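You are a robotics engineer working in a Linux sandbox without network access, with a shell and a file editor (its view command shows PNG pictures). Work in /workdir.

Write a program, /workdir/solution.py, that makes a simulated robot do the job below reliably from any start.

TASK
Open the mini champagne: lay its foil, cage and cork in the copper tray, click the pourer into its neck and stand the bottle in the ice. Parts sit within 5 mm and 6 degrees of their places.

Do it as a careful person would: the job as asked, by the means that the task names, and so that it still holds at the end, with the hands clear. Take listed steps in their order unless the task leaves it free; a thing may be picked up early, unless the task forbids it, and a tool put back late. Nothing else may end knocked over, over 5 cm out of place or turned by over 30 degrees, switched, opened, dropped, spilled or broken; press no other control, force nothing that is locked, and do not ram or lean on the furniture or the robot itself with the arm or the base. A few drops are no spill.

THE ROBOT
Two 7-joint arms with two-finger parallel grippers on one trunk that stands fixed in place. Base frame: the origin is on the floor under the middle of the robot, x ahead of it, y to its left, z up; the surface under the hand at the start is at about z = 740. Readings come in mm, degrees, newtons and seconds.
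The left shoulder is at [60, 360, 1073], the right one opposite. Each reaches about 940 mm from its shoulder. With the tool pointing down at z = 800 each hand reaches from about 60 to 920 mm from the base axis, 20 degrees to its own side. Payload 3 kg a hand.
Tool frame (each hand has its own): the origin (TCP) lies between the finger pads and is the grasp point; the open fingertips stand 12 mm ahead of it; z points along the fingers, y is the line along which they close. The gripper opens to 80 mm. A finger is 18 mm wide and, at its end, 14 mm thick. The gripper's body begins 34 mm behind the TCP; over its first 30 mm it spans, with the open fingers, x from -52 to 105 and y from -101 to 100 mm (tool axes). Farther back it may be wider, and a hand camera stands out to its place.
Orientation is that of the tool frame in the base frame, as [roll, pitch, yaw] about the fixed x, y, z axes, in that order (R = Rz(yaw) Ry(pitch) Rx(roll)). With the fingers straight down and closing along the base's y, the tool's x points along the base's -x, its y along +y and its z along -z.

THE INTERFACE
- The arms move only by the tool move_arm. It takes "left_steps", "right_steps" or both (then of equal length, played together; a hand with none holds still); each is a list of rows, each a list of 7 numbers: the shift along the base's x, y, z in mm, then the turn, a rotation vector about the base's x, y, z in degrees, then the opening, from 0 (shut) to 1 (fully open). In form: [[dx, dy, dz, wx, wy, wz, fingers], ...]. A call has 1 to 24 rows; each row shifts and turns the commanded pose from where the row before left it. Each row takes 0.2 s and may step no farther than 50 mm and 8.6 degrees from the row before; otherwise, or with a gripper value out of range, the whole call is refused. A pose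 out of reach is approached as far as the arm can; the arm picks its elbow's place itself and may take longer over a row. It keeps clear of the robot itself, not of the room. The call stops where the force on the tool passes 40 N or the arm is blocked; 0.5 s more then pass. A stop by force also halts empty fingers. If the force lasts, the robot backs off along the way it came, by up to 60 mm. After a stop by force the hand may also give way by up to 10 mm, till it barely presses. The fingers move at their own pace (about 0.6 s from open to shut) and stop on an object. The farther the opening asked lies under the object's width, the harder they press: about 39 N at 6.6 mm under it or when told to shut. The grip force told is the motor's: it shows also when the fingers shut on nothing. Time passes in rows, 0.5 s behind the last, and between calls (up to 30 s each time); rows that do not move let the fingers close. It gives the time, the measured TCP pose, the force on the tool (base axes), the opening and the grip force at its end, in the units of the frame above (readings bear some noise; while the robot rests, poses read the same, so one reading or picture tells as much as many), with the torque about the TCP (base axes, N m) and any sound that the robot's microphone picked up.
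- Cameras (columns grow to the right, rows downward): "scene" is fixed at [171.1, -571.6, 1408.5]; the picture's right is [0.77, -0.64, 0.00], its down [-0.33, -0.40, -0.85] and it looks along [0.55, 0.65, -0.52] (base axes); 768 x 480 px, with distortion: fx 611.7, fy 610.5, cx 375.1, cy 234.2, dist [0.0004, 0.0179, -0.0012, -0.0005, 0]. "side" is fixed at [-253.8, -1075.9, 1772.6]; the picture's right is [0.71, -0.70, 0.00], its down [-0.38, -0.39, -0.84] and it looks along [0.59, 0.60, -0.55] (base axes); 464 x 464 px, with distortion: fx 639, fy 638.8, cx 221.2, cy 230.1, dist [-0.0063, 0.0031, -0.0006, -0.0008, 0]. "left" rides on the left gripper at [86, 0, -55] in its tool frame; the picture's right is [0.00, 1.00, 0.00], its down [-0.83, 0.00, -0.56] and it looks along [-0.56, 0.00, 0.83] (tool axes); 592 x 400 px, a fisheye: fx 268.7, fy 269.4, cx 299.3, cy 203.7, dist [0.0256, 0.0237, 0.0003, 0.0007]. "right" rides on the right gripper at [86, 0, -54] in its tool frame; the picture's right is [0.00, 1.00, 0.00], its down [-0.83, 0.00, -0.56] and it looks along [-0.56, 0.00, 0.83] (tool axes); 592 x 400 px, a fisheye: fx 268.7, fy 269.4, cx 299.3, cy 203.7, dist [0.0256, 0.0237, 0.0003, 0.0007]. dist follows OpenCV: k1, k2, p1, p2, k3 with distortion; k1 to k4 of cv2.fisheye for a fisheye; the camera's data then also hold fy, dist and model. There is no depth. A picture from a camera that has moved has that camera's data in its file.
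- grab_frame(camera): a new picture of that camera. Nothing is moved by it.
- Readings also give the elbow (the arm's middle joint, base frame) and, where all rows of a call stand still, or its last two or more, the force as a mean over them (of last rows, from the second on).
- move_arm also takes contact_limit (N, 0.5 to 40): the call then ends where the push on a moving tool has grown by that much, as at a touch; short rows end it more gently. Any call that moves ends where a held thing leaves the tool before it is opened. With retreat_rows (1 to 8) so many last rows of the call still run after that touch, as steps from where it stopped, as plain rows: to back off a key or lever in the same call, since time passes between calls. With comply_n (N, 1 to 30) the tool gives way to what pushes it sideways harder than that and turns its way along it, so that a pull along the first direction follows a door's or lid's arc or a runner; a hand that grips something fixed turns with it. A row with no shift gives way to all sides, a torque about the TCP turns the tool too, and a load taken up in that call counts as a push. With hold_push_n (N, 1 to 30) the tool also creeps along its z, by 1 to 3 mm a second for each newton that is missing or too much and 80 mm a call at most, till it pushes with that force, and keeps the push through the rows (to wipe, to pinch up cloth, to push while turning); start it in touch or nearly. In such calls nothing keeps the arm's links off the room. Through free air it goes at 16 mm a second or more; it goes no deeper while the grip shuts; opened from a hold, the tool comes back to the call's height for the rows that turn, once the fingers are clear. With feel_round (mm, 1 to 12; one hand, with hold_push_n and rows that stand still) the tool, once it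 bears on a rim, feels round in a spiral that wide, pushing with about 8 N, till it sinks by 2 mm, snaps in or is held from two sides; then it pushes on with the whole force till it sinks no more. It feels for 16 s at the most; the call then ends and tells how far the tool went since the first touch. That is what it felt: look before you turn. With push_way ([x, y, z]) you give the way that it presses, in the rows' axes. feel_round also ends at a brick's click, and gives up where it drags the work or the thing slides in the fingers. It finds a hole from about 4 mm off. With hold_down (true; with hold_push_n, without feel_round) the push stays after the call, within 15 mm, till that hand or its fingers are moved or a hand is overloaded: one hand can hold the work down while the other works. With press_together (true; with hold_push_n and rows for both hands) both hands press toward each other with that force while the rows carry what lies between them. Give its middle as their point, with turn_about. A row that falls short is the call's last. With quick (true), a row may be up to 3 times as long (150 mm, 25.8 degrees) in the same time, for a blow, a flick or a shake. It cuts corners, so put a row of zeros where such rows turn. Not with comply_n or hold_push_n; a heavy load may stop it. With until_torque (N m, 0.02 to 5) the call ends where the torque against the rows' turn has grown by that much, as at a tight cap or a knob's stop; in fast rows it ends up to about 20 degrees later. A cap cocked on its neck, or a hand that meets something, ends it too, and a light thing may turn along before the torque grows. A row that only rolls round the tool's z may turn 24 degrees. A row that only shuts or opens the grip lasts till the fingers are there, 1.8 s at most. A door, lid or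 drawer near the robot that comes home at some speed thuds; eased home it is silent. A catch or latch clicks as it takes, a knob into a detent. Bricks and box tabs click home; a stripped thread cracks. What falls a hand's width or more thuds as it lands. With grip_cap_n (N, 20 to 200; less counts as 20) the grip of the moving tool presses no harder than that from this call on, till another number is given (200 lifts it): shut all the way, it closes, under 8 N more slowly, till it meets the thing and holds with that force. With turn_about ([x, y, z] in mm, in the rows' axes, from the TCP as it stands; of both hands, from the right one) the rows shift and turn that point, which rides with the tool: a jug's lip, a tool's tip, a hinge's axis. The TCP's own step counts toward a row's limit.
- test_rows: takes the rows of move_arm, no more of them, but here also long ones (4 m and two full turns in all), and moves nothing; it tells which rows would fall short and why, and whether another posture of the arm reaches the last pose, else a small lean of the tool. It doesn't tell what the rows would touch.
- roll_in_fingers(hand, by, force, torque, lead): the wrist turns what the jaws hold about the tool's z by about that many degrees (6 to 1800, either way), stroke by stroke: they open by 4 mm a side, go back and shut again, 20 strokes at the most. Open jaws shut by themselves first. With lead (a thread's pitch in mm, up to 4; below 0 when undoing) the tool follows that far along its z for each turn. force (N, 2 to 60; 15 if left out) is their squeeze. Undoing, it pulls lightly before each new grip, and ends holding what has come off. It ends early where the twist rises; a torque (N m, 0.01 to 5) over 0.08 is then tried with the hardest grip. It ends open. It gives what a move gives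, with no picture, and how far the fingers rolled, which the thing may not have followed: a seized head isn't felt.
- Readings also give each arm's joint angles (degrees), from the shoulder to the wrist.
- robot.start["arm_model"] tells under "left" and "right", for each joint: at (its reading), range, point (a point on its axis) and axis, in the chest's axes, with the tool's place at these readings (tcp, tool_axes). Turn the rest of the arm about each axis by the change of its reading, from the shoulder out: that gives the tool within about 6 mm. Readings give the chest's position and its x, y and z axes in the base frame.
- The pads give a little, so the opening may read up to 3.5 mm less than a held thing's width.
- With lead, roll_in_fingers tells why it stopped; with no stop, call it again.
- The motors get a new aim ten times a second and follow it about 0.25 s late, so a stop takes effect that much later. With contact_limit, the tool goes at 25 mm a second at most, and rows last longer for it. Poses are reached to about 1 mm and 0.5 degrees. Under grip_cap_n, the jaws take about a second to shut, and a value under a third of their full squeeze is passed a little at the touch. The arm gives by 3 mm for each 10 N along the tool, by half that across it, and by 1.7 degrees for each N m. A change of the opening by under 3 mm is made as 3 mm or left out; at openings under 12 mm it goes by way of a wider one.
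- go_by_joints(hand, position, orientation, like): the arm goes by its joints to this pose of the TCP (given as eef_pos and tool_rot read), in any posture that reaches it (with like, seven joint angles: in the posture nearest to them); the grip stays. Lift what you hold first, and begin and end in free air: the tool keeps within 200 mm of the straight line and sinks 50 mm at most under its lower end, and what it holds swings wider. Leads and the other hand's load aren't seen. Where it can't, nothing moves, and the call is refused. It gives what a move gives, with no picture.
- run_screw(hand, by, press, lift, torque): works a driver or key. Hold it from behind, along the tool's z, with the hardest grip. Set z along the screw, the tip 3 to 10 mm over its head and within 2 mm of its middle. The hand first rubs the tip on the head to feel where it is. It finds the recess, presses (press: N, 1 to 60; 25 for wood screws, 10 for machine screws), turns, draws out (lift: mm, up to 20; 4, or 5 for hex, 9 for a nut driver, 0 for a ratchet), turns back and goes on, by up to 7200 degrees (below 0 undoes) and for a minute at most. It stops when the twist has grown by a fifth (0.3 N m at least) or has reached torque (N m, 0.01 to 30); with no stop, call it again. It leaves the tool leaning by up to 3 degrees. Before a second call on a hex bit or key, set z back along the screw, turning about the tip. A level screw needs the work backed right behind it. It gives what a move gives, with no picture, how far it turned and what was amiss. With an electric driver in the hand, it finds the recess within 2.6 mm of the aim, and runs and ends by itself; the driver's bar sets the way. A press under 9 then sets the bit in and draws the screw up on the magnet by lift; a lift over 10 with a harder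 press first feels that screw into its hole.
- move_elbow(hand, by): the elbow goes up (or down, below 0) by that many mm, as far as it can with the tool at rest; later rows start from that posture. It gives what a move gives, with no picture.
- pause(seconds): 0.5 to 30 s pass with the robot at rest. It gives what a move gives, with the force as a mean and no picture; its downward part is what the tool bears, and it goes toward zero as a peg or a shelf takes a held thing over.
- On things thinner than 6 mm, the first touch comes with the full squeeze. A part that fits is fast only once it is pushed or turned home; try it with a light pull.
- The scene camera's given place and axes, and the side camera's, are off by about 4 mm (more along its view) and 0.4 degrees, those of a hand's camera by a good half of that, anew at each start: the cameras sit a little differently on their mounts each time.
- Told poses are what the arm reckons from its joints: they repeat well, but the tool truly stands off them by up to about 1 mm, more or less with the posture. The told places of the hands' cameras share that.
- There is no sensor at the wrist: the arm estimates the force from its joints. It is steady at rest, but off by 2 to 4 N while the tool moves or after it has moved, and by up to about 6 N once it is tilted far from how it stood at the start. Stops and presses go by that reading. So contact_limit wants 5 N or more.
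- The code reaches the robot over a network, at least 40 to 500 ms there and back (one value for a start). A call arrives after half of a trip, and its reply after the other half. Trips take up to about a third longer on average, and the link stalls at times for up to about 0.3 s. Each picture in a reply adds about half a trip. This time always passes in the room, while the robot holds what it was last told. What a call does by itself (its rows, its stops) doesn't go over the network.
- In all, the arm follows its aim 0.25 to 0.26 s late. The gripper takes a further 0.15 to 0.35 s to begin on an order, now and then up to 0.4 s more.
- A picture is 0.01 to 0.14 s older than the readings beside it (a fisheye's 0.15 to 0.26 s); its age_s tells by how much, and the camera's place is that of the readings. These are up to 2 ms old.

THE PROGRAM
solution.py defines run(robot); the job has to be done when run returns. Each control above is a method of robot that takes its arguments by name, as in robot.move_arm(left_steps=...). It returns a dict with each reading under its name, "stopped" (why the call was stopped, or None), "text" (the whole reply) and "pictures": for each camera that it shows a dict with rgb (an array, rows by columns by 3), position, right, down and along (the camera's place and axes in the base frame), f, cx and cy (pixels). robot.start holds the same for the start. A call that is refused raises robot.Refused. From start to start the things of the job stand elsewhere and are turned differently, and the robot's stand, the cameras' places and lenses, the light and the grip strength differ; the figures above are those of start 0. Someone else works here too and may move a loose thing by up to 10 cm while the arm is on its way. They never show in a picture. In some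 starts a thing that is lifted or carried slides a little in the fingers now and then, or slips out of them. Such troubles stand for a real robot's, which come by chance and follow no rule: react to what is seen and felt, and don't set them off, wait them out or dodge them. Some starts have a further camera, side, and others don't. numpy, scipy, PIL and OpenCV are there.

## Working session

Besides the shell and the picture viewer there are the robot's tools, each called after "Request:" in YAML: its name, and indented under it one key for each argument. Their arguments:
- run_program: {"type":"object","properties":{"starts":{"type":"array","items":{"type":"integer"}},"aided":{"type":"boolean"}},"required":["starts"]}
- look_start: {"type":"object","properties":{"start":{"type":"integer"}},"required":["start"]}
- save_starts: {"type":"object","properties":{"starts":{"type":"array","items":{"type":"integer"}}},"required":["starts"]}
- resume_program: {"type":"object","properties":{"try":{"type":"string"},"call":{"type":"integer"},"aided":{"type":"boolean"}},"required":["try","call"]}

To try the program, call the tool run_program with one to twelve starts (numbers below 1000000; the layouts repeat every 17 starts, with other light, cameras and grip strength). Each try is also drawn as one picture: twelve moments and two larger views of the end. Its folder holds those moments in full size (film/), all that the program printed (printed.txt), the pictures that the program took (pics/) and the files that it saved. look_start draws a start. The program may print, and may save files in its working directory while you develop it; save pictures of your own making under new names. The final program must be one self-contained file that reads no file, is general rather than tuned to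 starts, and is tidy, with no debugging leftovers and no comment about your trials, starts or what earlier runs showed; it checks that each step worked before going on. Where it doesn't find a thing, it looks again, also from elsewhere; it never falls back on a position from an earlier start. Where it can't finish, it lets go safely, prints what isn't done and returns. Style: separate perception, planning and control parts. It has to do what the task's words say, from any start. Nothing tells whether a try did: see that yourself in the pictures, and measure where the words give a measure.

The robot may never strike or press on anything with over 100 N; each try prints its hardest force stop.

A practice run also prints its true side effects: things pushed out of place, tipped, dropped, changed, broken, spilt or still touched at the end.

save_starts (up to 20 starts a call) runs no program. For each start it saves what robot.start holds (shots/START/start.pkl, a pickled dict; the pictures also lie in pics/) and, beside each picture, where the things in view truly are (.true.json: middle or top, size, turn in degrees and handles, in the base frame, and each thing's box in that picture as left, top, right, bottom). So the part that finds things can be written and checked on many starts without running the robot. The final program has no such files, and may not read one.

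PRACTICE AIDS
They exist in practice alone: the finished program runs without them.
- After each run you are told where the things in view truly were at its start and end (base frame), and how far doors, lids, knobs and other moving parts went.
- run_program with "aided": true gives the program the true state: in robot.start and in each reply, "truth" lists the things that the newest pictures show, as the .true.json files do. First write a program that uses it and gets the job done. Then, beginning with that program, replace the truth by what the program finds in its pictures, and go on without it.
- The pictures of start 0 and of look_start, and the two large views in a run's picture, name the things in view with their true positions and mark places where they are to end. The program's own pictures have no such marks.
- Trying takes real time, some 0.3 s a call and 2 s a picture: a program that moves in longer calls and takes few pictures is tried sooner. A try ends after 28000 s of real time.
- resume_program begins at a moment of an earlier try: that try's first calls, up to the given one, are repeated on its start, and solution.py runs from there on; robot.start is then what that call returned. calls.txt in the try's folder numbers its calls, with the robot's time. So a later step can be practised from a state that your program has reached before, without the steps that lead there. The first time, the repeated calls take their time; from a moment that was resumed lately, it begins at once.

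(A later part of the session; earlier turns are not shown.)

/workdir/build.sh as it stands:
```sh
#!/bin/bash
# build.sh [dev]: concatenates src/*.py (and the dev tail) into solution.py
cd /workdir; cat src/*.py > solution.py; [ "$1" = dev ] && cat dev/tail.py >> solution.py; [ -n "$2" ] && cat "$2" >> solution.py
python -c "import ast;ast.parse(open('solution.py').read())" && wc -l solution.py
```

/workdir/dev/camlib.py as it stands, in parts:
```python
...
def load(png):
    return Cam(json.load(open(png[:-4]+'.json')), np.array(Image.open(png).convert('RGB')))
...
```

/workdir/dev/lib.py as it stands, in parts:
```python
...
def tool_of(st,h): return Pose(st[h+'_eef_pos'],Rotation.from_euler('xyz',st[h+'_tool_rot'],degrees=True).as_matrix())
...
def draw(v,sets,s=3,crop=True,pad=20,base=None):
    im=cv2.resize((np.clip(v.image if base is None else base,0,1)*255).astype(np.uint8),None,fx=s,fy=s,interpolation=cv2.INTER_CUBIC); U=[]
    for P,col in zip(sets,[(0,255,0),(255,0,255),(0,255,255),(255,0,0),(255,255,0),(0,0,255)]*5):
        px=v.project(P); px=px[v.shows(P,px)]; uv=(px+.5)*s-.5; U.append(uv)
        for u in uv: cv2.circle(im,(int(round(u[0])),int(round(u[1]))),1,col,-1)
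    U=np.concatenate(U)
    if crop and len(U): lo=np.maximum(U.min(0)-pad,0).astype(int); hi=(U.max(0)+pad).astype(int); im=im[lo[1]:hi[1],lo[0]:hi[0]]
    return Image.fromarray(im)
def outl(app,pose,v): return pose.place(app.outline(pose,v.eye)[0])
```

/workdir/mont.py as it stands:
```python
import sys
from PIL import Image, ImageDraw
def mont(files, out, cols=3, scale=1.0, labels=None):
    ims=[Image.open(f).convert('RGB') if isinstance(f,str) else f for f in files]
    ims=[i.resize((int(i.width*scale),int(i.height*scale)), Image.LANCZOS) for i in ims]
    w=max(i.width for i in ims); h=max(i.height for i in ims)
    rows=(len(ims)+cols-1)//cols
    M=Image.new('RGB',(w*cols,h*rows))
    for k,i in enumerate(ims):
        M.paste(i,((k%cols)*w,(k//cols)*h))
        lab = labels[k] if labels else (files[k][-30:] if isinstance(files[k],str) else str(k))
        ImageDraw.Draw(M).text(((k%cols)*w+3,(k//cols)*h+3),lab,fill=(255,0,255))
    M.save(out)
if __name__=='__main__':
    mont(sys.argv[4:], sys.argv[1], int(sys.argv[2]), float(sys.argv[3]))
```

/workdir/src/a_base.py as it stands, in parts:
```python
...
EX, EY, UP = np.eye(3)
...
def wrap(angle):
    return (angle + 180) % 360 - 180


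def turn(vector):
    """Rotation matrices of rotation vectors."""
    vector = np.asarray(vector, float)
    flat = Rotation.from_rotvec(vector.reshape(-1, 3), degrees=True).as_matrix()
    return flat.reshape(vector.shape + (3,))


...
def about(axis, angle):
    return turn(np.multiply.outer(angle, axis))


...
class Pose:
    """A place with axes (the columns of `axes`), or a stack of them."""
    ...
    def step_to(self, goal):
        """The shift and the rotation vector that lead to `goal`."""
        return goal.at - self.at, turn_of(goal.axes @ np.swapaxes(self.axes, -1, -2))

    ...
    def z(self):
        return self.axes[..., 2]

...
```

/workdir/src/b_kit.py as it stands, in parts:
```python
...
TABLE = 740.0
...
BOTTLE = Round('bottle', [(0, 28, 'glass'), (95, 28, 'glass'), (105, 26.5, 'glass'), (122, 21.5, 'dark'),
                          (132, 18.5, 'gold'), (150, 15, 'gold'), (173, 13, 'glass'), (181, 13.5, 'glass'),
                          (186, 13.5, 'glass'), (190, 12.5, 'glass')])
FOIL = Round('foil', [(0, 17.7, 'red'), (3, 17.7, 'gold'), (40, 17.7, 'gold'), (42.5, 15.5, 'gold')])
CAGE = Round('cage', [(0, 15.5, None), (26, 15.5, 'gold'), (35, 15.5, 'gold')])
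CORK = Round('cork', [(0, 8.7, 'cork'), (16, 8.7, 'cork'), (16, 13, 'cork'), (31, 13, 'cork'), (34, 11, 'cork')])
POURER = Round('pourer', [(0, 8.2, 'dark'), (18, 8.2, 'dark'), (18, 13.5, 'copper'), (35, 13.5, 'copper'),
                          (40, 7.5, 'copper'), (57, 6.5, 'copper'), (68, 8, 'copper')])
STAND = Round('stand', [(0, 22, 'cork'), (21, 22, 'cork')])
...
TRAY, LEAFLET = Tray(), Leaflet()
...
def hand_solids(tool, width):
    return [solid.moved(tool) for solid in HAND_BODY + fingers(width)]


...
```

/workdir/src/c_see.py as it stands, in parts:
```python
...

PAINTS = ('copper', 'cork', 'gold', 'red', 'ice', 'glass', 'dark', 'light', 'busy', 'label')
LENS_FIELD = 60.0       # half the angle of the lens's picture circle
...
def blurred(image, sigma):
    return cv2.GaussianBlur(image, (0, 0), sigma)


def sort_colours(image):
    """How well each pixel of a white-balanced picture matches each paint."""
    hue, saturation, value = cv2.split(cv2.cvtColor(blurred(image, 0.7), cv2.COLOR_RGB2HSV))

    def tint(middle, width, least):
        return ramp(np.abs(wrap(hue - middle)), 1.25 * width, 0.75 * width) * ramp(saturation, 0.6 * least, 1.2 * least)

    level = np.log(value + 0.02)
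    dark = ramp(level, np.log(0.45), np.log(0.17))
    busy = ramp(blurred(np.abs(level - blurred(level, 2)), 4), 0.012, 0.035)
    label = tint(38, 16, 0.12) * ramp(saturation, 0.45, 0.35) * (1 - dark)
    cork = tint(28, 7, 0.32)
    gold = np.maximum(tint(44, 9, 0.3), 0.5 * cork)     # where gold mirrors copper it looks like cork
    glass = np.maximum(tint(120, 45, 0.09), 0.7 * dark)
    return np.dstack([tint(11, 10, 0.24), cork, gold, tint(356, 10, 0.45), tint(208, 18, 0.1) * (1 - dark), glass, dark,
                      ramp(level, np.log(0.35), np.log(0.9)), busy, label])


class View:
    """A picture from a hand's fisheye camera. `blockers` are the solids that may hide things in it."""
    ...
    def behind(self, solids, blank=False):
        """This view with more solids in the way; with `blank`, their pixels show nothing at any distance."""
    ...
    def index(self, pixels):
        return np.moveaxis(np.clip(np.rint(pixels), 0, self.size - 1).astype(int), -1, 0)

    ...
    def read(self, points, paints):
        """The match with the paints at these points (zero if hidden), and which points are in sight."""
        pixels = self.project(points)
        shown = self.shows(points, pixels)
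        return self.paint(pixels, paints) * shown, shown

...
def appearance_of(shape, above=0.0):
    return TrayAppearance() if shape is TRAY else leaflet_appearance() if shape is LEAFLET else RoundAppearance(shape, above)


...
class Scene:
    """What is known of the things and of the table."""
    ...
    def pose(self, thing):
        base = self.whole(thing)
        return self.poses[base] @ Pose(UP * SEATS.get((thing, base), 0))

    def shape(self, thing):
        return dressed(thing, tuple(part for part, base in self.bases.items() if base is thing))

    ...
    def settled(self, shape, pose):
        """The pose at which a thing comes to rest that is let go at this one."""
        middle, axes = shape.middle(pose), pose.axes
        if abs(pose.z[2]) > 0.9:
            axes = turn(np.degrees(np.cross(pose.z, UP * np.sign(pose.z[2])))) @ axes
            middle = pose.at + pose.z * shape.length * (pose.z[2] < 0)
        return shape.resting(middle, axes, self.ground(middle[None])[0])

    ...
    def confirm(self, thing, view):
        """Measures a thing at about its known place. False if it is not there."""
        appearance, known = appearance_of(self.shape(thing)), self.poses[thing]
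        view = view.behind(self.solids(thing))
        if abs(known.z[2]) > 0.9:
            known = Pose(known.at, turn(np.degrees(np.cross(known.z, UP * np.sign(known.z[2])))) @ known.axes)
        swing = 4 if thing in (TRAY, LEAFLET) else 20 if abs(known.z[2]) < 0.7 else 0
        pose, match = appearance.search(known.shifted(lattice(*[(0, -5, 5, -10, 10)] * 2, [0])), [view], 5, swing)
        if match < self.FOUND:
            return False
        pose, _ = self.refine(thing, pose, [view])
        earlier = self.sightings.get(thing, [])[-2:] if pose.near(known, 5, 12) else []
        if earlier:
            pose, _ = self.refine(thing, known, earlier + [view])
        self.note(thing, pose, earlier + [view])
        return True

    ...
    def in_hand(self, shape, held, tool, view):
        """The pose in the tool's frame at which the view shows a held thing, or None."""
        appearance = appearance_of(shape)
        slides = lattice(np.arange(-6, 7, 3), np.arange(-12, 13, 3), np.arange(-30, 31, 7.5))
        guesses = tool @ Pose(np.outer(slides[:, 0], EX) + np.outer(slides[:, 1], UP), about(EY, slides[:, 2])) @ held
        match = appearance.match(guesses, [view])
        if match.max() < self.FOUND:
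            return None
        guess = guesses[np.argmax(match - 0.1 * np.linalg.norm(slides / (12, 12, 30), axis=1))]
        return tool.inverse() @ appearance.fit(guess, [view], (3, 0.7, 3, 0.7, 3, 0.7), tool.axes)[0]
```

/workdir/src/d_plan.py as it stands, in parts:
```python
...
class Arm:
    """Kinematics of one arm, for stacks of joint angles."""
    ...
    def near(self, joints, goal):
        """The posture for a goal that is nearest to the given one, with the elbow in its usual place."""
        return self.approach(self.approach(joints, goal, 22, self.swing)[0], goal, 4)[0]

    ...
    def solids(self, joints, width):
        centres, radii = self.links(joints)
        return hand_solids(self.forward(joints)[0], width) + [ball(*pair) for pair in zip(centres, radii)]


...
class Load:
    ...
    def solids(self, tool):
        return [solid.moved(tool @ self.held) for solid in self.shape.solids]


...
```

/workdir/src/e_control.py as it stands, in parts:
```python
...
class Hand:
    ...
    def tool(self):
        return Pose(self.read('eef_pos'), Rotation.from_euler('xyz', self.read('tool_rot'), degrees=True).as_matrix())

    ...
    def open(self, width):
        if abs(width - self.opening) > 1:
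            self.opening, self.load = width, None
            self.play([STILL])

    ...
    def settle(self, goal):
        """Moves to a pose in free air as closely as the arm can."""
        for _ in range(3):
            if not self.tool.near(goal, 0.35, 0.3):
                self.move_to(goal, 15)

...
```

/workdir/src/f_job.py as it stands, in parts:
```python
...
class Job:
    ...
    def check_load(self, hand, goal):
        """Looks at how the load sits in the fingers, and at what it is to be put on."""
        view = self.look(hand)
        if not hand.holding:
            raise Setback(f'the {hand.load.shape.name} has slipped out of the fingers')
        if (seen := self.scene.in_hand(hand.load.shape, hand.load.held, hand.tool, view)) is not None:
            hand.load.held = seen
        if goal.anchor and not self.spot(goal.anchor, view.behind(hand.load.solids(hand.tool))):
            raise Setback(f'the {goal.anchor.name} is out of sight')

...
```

```bash
cd /workdir && ls runs/019_start3 runs | head -40; cut -c1-210 runs/019_start3/log.txt
```

```text
runs:
002_start5
003_start6
004_start5
005_start5
006_start2
007_start2
008_start2
009_start2
010_start1
011_start1
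012_start7
013_start14
014_start3
015_start2
019_start3

runs/019_start3:
calls.txt
film
film.png
log.txt
pics
printed.txt
snaps.pkl
solution.py
  #2 picture 1 left
  #4 picture 2 right
  #6 picture 3 left
  #8 picture 4 right
    journey [6] (0.0s)
  #9 11s r 6  [ 540.1 -390.5 1080.2] h35 t0 l0 F[ 0.9 -0.6  0.7] w79.9 q[  4 -12  -7 130  -1  61 -38]  
  #11 picture 5 right
    find tray True [752.4 -58.5 740.2] y-175.2 z[-0. -0.  1.] ERR [  1.4   0.5 -47.8] yaw 0.8 tilt 0.0/0 (0.2s)
    find leaflet True [932.1 -21.4 740.2] y-84.4 z[-0. -0.  1.]  (0.8s)
    find stand True [585.2 -40.5 739.8] y-0.0 z[-0. -0.  1.] ERR [  0.2  -0.5 -37.2] yaw 90.0 tilt 0.0/0 (0.7s)
    find bottle True [622.2 133.7 740. ] y-163.0 z[-0. -0.  1.] ERR [ 1.  -0.4  0. ] yaw 2.0 tilt 0.1/0 (1.3s)
    journey [0, 'J', 'J', 3] (3.8s)
    journey ['J', 'J', 0, 'J', 'J', 3] (3.8s)
  #12 24s l J  [ 287.6  -40.1 1030.9] h-49 t-9 l22 F[ 0.4 -0.3  0.3] w79.9 q[-14 -19  77 128  -1  70  14] dq1 
  #13 28s l J  [ 184.2 -102.4  995.1] h-62 t-16 l4 F[ 1.1 -1.3  1.2] w79.9 q[ 78   3  -3 124   0  70  13] dq2 
  #14 30s l J  [467.  281.6 853.9] h81 t-45 l12 F[-0.1  0.8  0.9] w79.9 q[ 51  24 -55 138  62  75  36] dq3 
  #15 33s l J  [586.8 203.5 900. ] h117 t-90 l0 F[-2.4  1.5 -1. ] w79.9 q[ 36  32 -37 137 124  97  24] dq4 
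  #16 34s l 3  [586.5 203.  823. ] h117 t-90 l0 F[-2.   2.3  0.1] w79.9 q[ 32  45 -32 132 128 103  19]  
  #18 picture 6 left
    confirm bottle True [623.1 132.5 741.2] y-163.0 z[-0.  0.  1.] ERR [ 2.  -1.4  1.2] yaw 2.0 tilt 0.0/0 (0.3s)
    approach bottle cost 1.4 pick [621.7 135.2 824.2] h117 t-90 l-0 anchor None (4.5s)
  #19 38s l 1  [587.9 202.7 824.4] h117 t-90 l-0 F[-1.1  2.1 -0.7] w79.9 q[ 32  44 -32 132 128 103  19]  
  #20 40s l 1  [587.3 201.8 824.4] h117 t-90 l0 F[-0.8  2.7 -1.1] w79.9 q[ 32  45 -32 132 128 103  19]  
  #21 41s l 1  [587.8 202.8 824.2] h117 t-90 l0 F[-0.9  2.5 -0.4] w79.9 q[ 31  44 -32 132 128 103  19]  
  #22 45s l 16 {'contact_limit': 7.0} [621.3 135.1 823.5] h117 t-90 l0 F[-1.3  1.5  0. ] w79.9 q[ 35  45 -27 125 135  95  22]  
  #23 47s l 1 {'grip_cap_n': 200} [621.2 135.1 823.7] h117 t-90 l-0 F[-1.7  0.7  0.2] w54.5 q[ 34  45 -27 125 135  95  22]  
  #24 48s l 2  [621.8 135.1 828.2] h117 t-90 l-0 F[-0.3  1.3 -5.3] w54.5 q[ 35  44 -27 126 135  95  22]  
    delivery 2 (0.3s)
  #25 50s l 2  [578.  132.3 828.9] h120 t-90 l-0 F[-0.5  1.4 -3.8] w54.5 q[ 37  40 -26 134 138  96  18]  
  #27 picture 7 left
    in_hand bottle (array([ 0.7, -1.6,  1.7]), array([0. , 0.9, 0.4])) ERR [ 2.8 -1.1  1.5] yaw 2.8 tilt 0.9/0 (0.1s)
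  #28 54s l 1  [577.3 133.  827. ] h120 t-90 l0 F[-0.1  2.5 -4.1] w54.5 q[ 37  40 -26 135 138  95  18]  
  #29 55s l 1  [576.9 132.3 827.6] h120 t-89 l0 F[-0.1  2.3 -4.4] w54.5 q[ 37  40 -27 135 138  95  18]  
  #30 56s l 1  [578.  132.8 827.7] h120 t-89 l0 F[-0.9  1.8 -4.6] w54.5 q[ 37  40 -26 135 138  94  18]  
    carry [577.3 132.5 822.4] h120 t-89 l0 (0.4s)
  #31 57s l 1 {'contact_limit': 7.0} [576.5 132.2 825.6] h120 t-89 l1 F[-0.1  1.4 -5.1] w54.5 q[ 37  40 -26 134 138  95  18]  
  #32 59s l 5 {'contact_limit': 5} [577.8 132.5 824.3] h120 t-89 l1 F[-0.3  1.5 -5.5] w54.5 q[ 36  41 -26 134 138  95  18]  stopped in row 5 (left hand): the force on the tool changed by as much as was asked; t
  #33 63s r 1  [ 540.4 -390.4 1080.1] h35 t-0 l0 F[-0.8 -1.   1. ] w54.1 q[  4 -12  -7 130  -2  62 -37]  
    journey [28] (0.0s)
  #34 69s r 24  [ 563.    49.7 1005.6] h-175 t-13 l0 F[-0.7 -2.   0.9] w54.1 q[  26   17   16  110  -17   45 -133]  
  #35 71s r 4  [570.3 122.7 993.7] h-150 t-15 l-0 F[ 0.  -2.7  1.7] w54.1 q[  25   26   21  101  -19   41 -154]  
  #37 picture 8 right
    confirm bottle True [575.8 132.7 739.6] y-159.9 z[ 0. -0.  1.] ERR [-0.6  0.8 -0.4] yaw 3.1 tilt 1.1/1 (0.1s)
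    approach foil cost 0.3 pick [579.2 130.8 944.6] h-150 t-14 l-1 anchor tray (2.5s)
  #38 74s r 1  [569.1 123.6 992.7] h-149 t-14 l-1 F[ 0.3 -0.5  1.2] w54.1 q[  25   26   22  100  -18   42 -155]  
  #39 76s r 1  [568.7 124.2 994.1] h-150 t-15 l-1 F[ 0.1 -1.9  0.6] w54.1 q[  25   26   22  101  -18   42 -155]  
  #40 77s r 1  [568.9 124.1 992.9] h-150 t-15 l-1 F[ 0.5 -1.8  0.4] w54.1 q[  24   26   22  101  -17   42 -155]  
  #41 80s r 10 {'contact_limit': 7.0} [579.  130.4 944.7] h-150 t-14 l-1 F[-0.1 -0.9  0.6] w54.1 q[  26   32   20   99  -21   38 -153]  
  #42 82s r 1 {'grip_cap_n': 20} [579.  130.5 945. ] h-150 t-14 l-1 F[-0.2 -1.4  1. ] w34.0 q[  26   32   20   99  -21   38 -153]  
  #43 85s r 11  [ 578.7  130.9 1003.1] h-150 t-14 l-1 F[ 0.8 -1.2 -0.2] w34.0 q[  26   27   20   97  -17   44 -156]   heard: pop
    delivery 10 (0.2s)
  #44 89s r 10  [715.3 -97.8 884. ] h-175 t-15 l0 F[-0.6 -1.4  1. ] w34.0 q[  15   35    8  102  -18   30 -150]  
  #46 picture 9 right
    in_hand foil (array([-1.2, -0.7,  1.2]), array([ 0.3, -2.1,  0.1])) ERR [-1.   0.1 -2.1] yaw 1.8 tilt 1.9/1 (0.0s)
    confirm tray True [750.8 -58.6 741.1] y-175.4 z[-0. -0.  1.] ERR [ -0.2   0.4 -46.9] yaw 0.6 tilt 0.0/0 (0.1s)
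  #47 92s r 1  [713.2 -97.3 883.9] h-175 t-17 l0 F[ 0.6 -0.2  2. ] w34.0 q[  16   34    7  104  -19   27 -148]  
  #48 93s r 1  [713.3 -97.1 884.7] h-175 t-17 l1 F[-1.5 -0.4  0.9] w34.0 q[  16   34    6  104  -20   27 -148]  
  #49 94s r 1  [713.7 -97.4 884.4] h-175 t-17 l-0 F[-0.8 -0.4  1.6] w34.0 q[  15   34    7  104  -19   27 -148]  
  #50 99s r 9 {'contact_limit': 7.0} [713.5 -97.4 802.7] h-176 t-17 l1 F[ 0.2 -2.   2. ] w34.0 q[  18   44    4  101  -23   20 -144]  
  #52 picture 10 right
    in_hand foil (array([-12.2,  -0. , -10.2]), array([  0. , -31.5,   0. ])) ERR [-3.6 -0.1  0.7] yaw 0.2 tilt 31.5/3 (0.0s)
    confirm tray True [750.4 -57.9 741.4] y-176.3 z[-0. -0.  1.] ERR [ -0.6   1.1 -46.6] yaw -0.3 tilt 0.1/0 (0.1s)
    delivery 8 (0.2s)
  #53 104s r 8  [708.5 -94.7 884.5] h164 t-49 l0 F[0.5 0.  0. ] w34.0 q[ 72  50 -55 113 -33   1 -91]  
  #55 picture 11 right
    in_hand foil (array([-0.3,  0.1,  1.2]), array([-0. ,  1.7, -0. ])) ERR [-3.6  1.7 -1.6] yaw 4.1 tilt 1.8/34 (0.0s)
    confirm tray True [750.4 -57.7 741.8] y-176.4 z[-0. -0.  1.] ERR [ -0.6   1.3 -46.2] yaw -0.4 tilt 0.1/0 (0.1s)
  #56 108s r 1  [709.8 -94.9 884.5] h163 t-47 l-0 F[-0.7  0.2  1.3] w34.0 q[ 70  48 -52 112 -32   3 -92]  
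  #57 109s r 1  [708.7 -94.2 884.4] h164 t-47 l0 F[ 0.9 -0.3  1.2] w34.0 q[ 70  48 -52 112 -33   3 -93]  
  #58 110s r 1  [709.3 -95.1 884.1] h164 t-47 l0 F[-0.2 -0.1  1.8] w34.0 q[ 70  48 -52 112 -32   2 -92]  
  #59 114s r 9 {'contact_limit': 7.0} [709.7 -93.8 802.4] h164 t-48 l0 F[-0.3 -2.5  1.4] w34.0 q[ 69  61 -51 108 -30  -3 -86]  
  #61 picture 12 right
    in_hand foil (array([-1.8, -0. , -4.7]), array([-0. , -8.4, -0. ])) ERR [-5.4  2.   0. ] yaw 3.6 tilt 7.9/33 (0.0s)
    confirm tray True [750.2 -57.8 741.6] y-176.2 z[-0. -0.  1.] ERR [ -0.8   1.2 -46.4] yaw -0.2 tilt 0.1/0 (0.1s)
    delivery 3 (0.3s)
  #62 118s r 3  [709.1 -95.2 884.3] h174 t-55 l0 F[ 0.1 -0.8  1.9] w34.0 q[ 78  62 -65 115 -34 -16 -86]  
  #64 picture 13 right
    in_hand foil (array([2.3, 0.1, 4.6]), array([-0. ,  9.3, -0. ])) ERR [-3.1  0.4 -2.2] yaw 4.5 tilt 8.8/40 (0.0s)
    confirm tray True [749.9 -58.2 742. ] y-175.8 z[-0. -0.  1.] ERR [ -1.1   0.8 -46. ] yaw 0.2 tilt 0.0/0 (0.1s)
    delivery 3 (0.1s)
  #65 123s r 3  [709.5 -95.5 886.4] h164 t-46 l-0 F[ 0.1 -1.2 -0.4] w34.0 q[ 68  46 -50 112 -36   3 -91]  
  #67 picture 14 right
    in_hand foil (array([0.7, 0.1, 0. ]), array([0. , 0.6, 0. ])) ERR [-3.   1.6 -1.8] yaw 3.2 tilt 1.0/32 (0.0s)
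    confirm tray True [749.9 -58.2 742.1] y-175.9 z[-0. -0.  1.] ERR [ -1.1   0.8 -45.9] yaw 0.1 tilt 0.0/0 (0.1s)
  #68 126s r 1  [709.2 -95.1 886.5] h164 t-45 l0 F[ 0.7 -0.3  1.3] w34.0 q[ 66  45 -49 112 -36   4 -92]  
  #69 127s r 1  [709.  -95.2 885.2] h164 t-45 l0 F[-0.7  0.4  0.4] w34.0 q[ 66  45 -49 112 -36   4 -92]  
  #70 128s r 1  [709.  -95.2 885.2] h164 t-45 l0 F[-0.8  0.3  0.3] w34.0 q[ 66  45 -49 112 -36   4 -92]  
  #71 133s r 9 {'contact_limit': 7.0} [709.7 -95.6 801.9] h164 t-46 l-0 F[-0.3 -1.2  2. ] w34.0 q[ 65  58 -48 108 -34  -2 -85]  
  #73 picture 15 right
    in_hand foil (array([-2.3, -0.1, -4. ]), array([-0. , -8.3, -0. ])) ERR [-4.4  2.2 -0.5] yaw 3.8 tilt 8.3/31 (0.0s)
    confirm tray True [749.8 -58.3 742.4] y-175.8 z[-0. -0.  1.] ERR [ -1.2   0.7 -45.6] yaw 0.2 tilt 0.0/0 (0.1s)
    carry raised Setback('the foil does not come to rest above its place') (1.9s)
```

View /workdir/runs/019_start3/film.png

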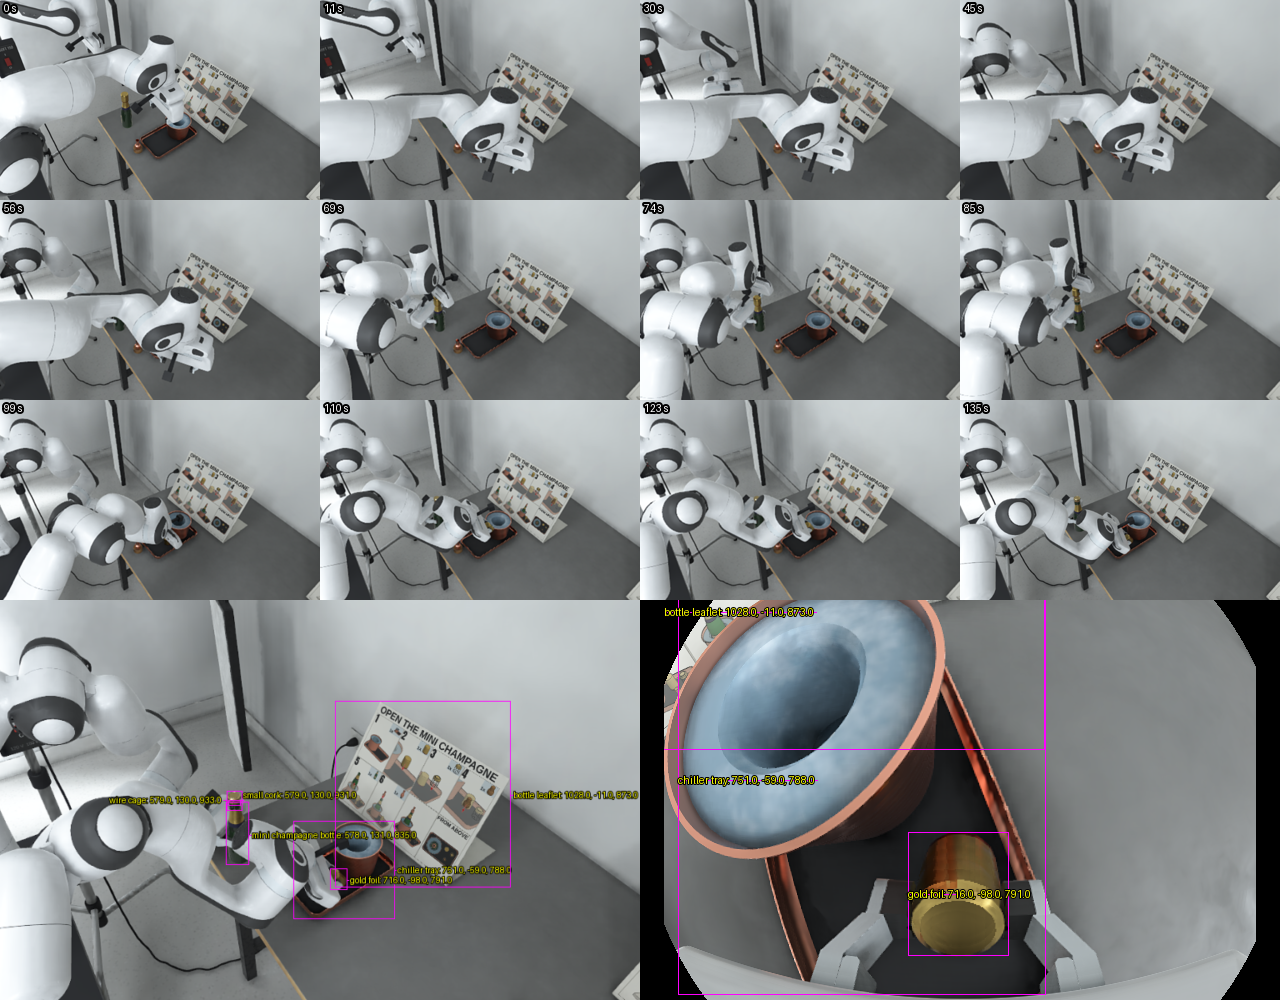

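```bash
cd /workdir && cat >> dev/lib.py <<'EOF'
SHAPES={t.name:t for t in (TRAY,LEAFLET,STAND,BOTTLE,FOIL,CAGE,CORK,POURER)}
class Snap:
    """one picture of a run with the program's state before it"""
    def __init__(s,d,st):
        s.d=d; s.st=st; s.side=d['side']; r=d['reading']; s.tool=tool_of(r,s.side); s.width=r[s.side+'_width']; s.truth=d['truth']; s.n=d['n']
        o='left' if s.side=='right' else 'right'
        s.other=Arm(st,o).solids(np.array(r[o+'_joint angles']),r[o+'_width'])
        s.view=View(d['picture'],Pose(*d['mount']),hand_solids(s.tool,s.width)).behind(s.other)
        s.held=d['load'] and Pose(*d['load'][1]); s.load=d['load'] and SHAPES[d['load'][0]]
    def scene(s):
        sc=Scene(); sc.poses={SHAPES[k]:Pose(*v) for k,v in s.d['poses'].items()}; sc.bases={SHAPES[k]:SHAPES[v] for k,v in s.d['bases'].items()}; sc.bare=s.d['bare'].astype(float); return sc
def rundir(n): return glob.glob(f'/workdir/runs/{int(n):03d}_*')[0]
_RUNS={}
def rundata(n):
    if n not in _RUNS:
        if len(_RUNS)>2: _RUNS.clear()
        _RUNS[n]=pickle.load(open(rundir(n)+'/snaps.pkl','rb'))
    return _RUNS[n]
def snap(n,i): d=rundata(n); return Snap(d['snaps'][i-1],d['start'])
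EOF
cd dev && cat > v1.py <<'EOF'
from lib import *
S=[snap(19,i) for i in (9,10,11,12)]; held=S[0].held; ims=[]
for s in S:
    a=appearance_of(FOIL); ims.append(draw(s.view,[outl(a,s.tool@held,s.view)],s=4,pad=110))
s=snap(19,6); sc=s.scene(); a=appearance_of(sc.shape(BOTTLE)); ims.append(draw(s.view,[outl(a,sc.pose(BOTTLE),s.view)],s=1.5,crop=False))
s=snap(19,8); sc=s.scene(); ims.append(draw(s.view,[outl(a,sc.pose(BOTTLE),s.view)],s=1.5,crop=False))
mont(ims[:4],'../view/a.png',4,0.7); mont(ims[4:],'../view/b.png',2)
EOF
python v1.py
```

```text
(no output)
```

View /workdir/view/a.png

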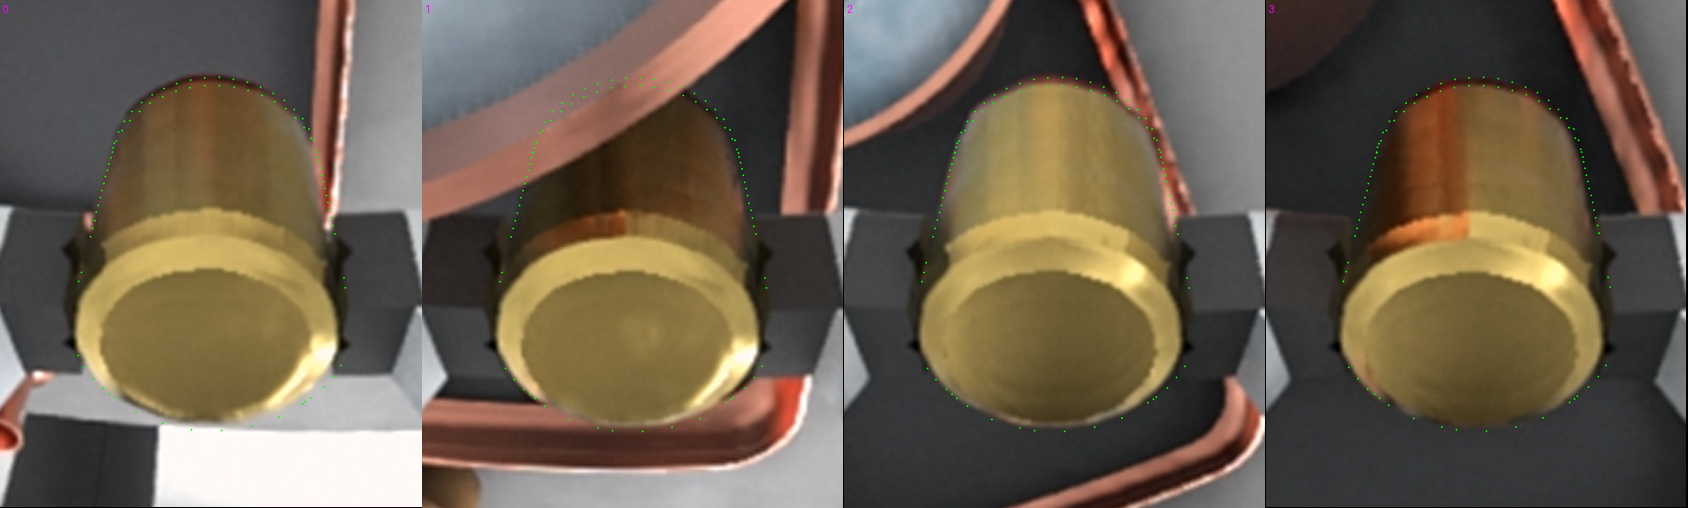

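View /workdir/view/b.png

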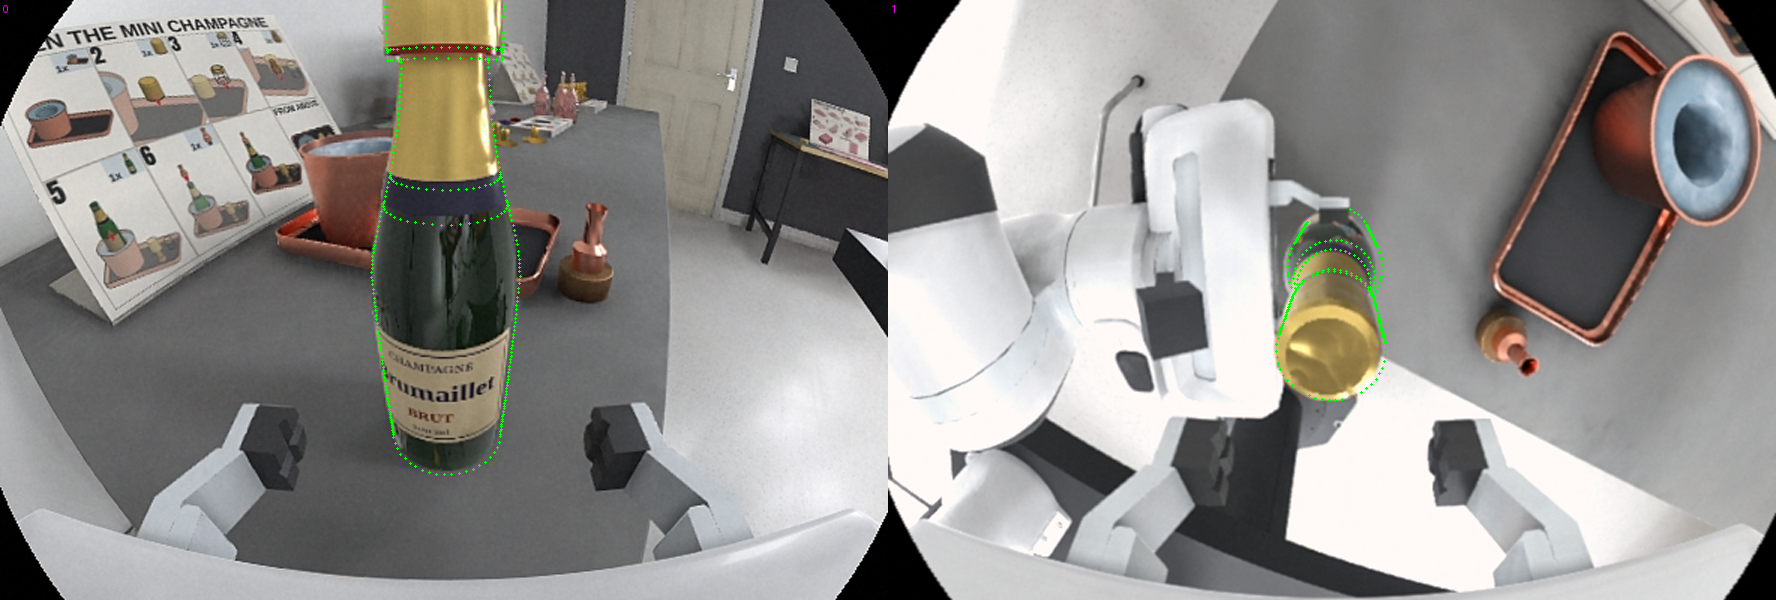

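```bash
cd /workdir/dev && cat > v2.py <<'EOF'
from lib import *
S=[snap(19,i) for i in (9,10,12)]; ims=[]
for s in S:
    v=s.view; c=(slice(215,345),slice(245,355)); hsv=cv2.cvtColor(blurred(v.image,.7),cv2.COLOR_RGB2HSV)
    for im in (v.image[c],np.dstack([v.paints[c][...,PAINTS.index(k)] for k in ('copper','gold','red')]),np.dstack([np.clip(wrap(hsv[c][...,0])/60,0,1)]*3),np.dstack([hsv[c][...,1]]*3)):
        ims.append(Image.fromarray((np.clip(cv2.resize(im.astype(np.float32),None,fx=2.5,fy=2.5),0,1)*255).astype(np.uint8)))
    print(hsv[262,275:325:4].T.round(2))
mont(ims,'../view/a.png',6)
EOF
python v2.py
```

```text
[[36.81 36.63 37.19 35.8  33.23 32.   34.38 35.65 35.21 35.8  39.29 41.85 41.36]
 [ 0.49  0.51  0.52  0.52  0.54  0.55  0.54  0.53  0.53  0.54  0.54  0.5   0.46]
 [ 0.44  0.45  0.43  0.45  0.49  0.47  0.41  0.41  0.43  0.43  0.44  0.44  0.45]]
[[26.52 31.19 32.84 31.81 30.39 29.45 30.28 31.92 30.85 31.23 30.61 29.96 29.93]
 [ 0.64  0.69  0.7   0.7   0.7   0.67  0.64  0.62  0.6   0.63  0.66  0.64  0.59]
 [ 0.19  0.18  0.18  0.16  0.21  0.26  0.26  0.26  0.27  0.28  0.3   0.34  0.35]]
[[22.36 23.04 22.62 22.39 27.82 33.66 35.9  36.2  36.79 35.42 37.4  38.72 38.83]
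 [ 0.75  0.74  0.75  0.75  0.66  0.57  0.55  0.53  0.52  0.54  0.55  0.53  0.48]
 [ 0.48  0.52  0.5   0.5   0.51  0.54  0.53  0.52  0.52  0.53  0.51  0.48  0.46]]
```

View /workdir/view/a.png

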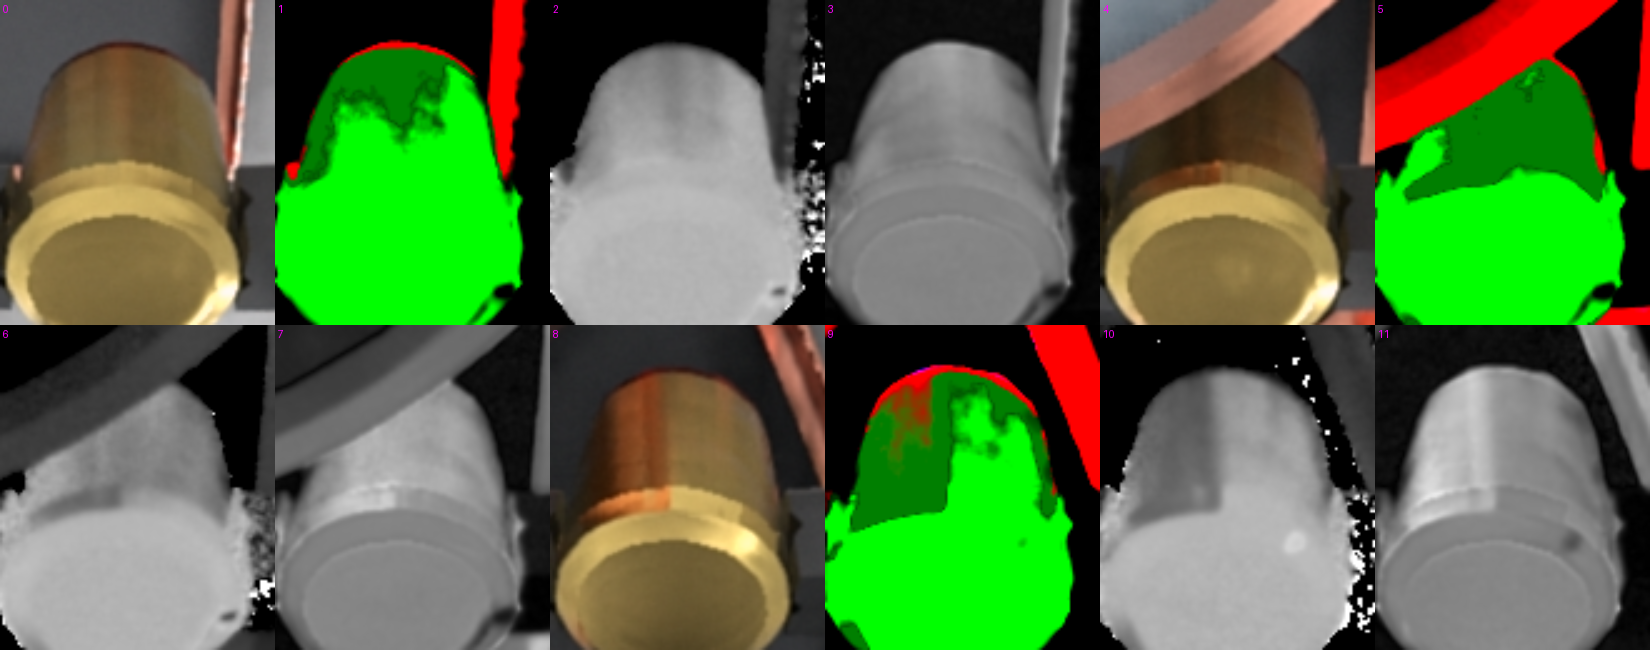

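```bash
cd /workdir && python - <<'EOF'
p='/workdir/src/c_see.py'; s=open(p).read()
s=s.replace("PAINTS = ('copper', 'cork', 'gold', 'red',","PAINTS = ('copper', 'cork', 'gold', 'foil', 'red',")
s=s.replace('''    glass = np.maximum(''','''    foil = np.maximum(gold, tint(31, 11, 0.36))
    glass = np.maximum(''')
s=s.replace("cork, gold, tint(356","cork, gold, foil, tint(356")
s=s.replace('''        appearance, known = appearance_of(self.shape(thing)), self.poses[thing]
        view = view.behind(self.solids(thing))
        if abs(known.z[2]) > 0.9:
            known = Pose(known.at, turn(np.degrees(np.cross(known.z, UP * np.sign(known.z[2])))) @ known.axes)
''','''        appearance, known = appearance_of(self.shape(thing)), self.settled(thing, self.poses[thing])
        view = view.behind(self.solids(thing))
''')
s=s.replace('''        middle, axes = shape.middle(pose), pose.axes
        if abs(pose.z[2]) > 0.9:''','''        if shape in (TRAY, LEAFLET, STAND):
            return Pose((*pose.at[:2], TABLE), about(UP, pose.yaw))
        middle, axes = shape.middle(pose), pose.axes
        if abs(pose.z[2]) > 0.9:''')
s=s.replace('''        appearance = appearance_of(shape)
        slides =''','''        appearance, view = appearance_of(shape), view.behind(self.solids())
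        slides =''')
open(p,'w').write(s)
p='/workdir/src/b_kit.py'; s=open(p).read()
s=s.replace("[(0, 17.7, 'red'), (3, 17.7, 'gold'), (40, 17.7, 'gold'), (42.5, 15.5, 'gold')]","[(0, 17.7, 'red'), (3, 17.7, 'foil'), (40, 17.7, 'foil'), (42.5, 15.5, 'foil')]")
open(p,'w').write(s)
p='/workdir/src/e_control.py'; s=open(p).read()
s=s.replace('''        for _ in range(3):
            if not self.tool.near(goal, 0.35, 0.3):''','''        for _ in range(2):
            if not self.tool.near(goal, 1, 0.7):''')
open(p,'w').write(s)
p='/workdir/src/f_job.py'; s=open(p).read()
s=s.replace('''        if (seen := self.scene.in_hand(hand.load.shape, hand.load.held, hand.tool, view)) is not None:
''','''        seen = self.scene.in_hand(hand.load.shape, hand.load.held, hand.tool, view)
        if seen is not None and not seen.near(hand.load.held, 60, 60):
''')
open(p,'w').write(s)
EOF
./build.sh dev; cd dev; cat > v3.py <<'EOF'
from lib import *
S=[snap(19,i) for i in range(9,16)]; held=S[0].held
for s in S:
    r=s.scene().in_hand(FOIL,held,s.tool,s.view); print(held.step_to(r))
EOF
python v3.py
```

```text
1858 solution.py
(array([-0.76, -0.6 ,  1.31]), array([ 0.19, -0.49,  0.05]))
(array([-1.33, -0.65,  2.7 ]), array([-0.12,  6.35, -0.02]))
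(array([-0.46, -0.37,  1.16]), array([0.11, 0.41, 0.03]))
(array([-1.2 , -0.41,  1.06]), array([ 0.06, -0.76,  0.02]))
(array([-0.19, -0.19,  0.74]), array([-0.1 ,  1.01, -0.03]))
(array([-0.38, -0.4 ,  0.44]), array([0.18, 0.21, 0.05]))
(array([-10.32,   0.42,  -4.55]), array([ -0.4 , -23.66,  -0.2 ]))
```

Request:
run_program:
  starts: [3]
  aided: true

```text
start 3: the program ran to its end; ended at 135 s after 64 calls; force stops 0; side effects: mini is still touched; picture: runs/020_start3/film.png
truly, at the start (base frame, mm): chiller tray middle [751.0, -59.0, 788.0], turned -176.0 degrees; mini champagne bottle middle [621.0, 134.0, 835.0], turned -165.0 degrees; gold foil middle [621.0, 134.0, 932.0], turned -165.0 degrees; copper pourer middle [585.0, -40.0, 777.0], turned -90.0 degrees
truly, at the end (base frame, mm): chiller tray middle [751.0, -59.0, 788.0], turned -176.0 degrees; mini champagne bottle middle [579.0, 132.0, 835.0], turned -162.0 degrees; gold foil middle [712.0, -96.0, 765.0], turned -177.0 degrees; wire cage middle [579.0, 132.0, 933.0], turned -162.0 degrees; small cork middle [579.0, 132.0, 931.0], turned -162.0 degrees; copper pourer middle [585.0, -40.0, 777.0], turned -90.0 degrees
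Stopped: the right arm was stopped: stopped in row 8 (right hand): the held thing left the tool; the commanded pose is now the measured one. Not done: lay the cage in the tray; lay the cork in the tray; click the pourer into the neck; stand the bottle in the ice; move the hands clear.
calls 64 pictures 13 cpu 16s time 135s
```

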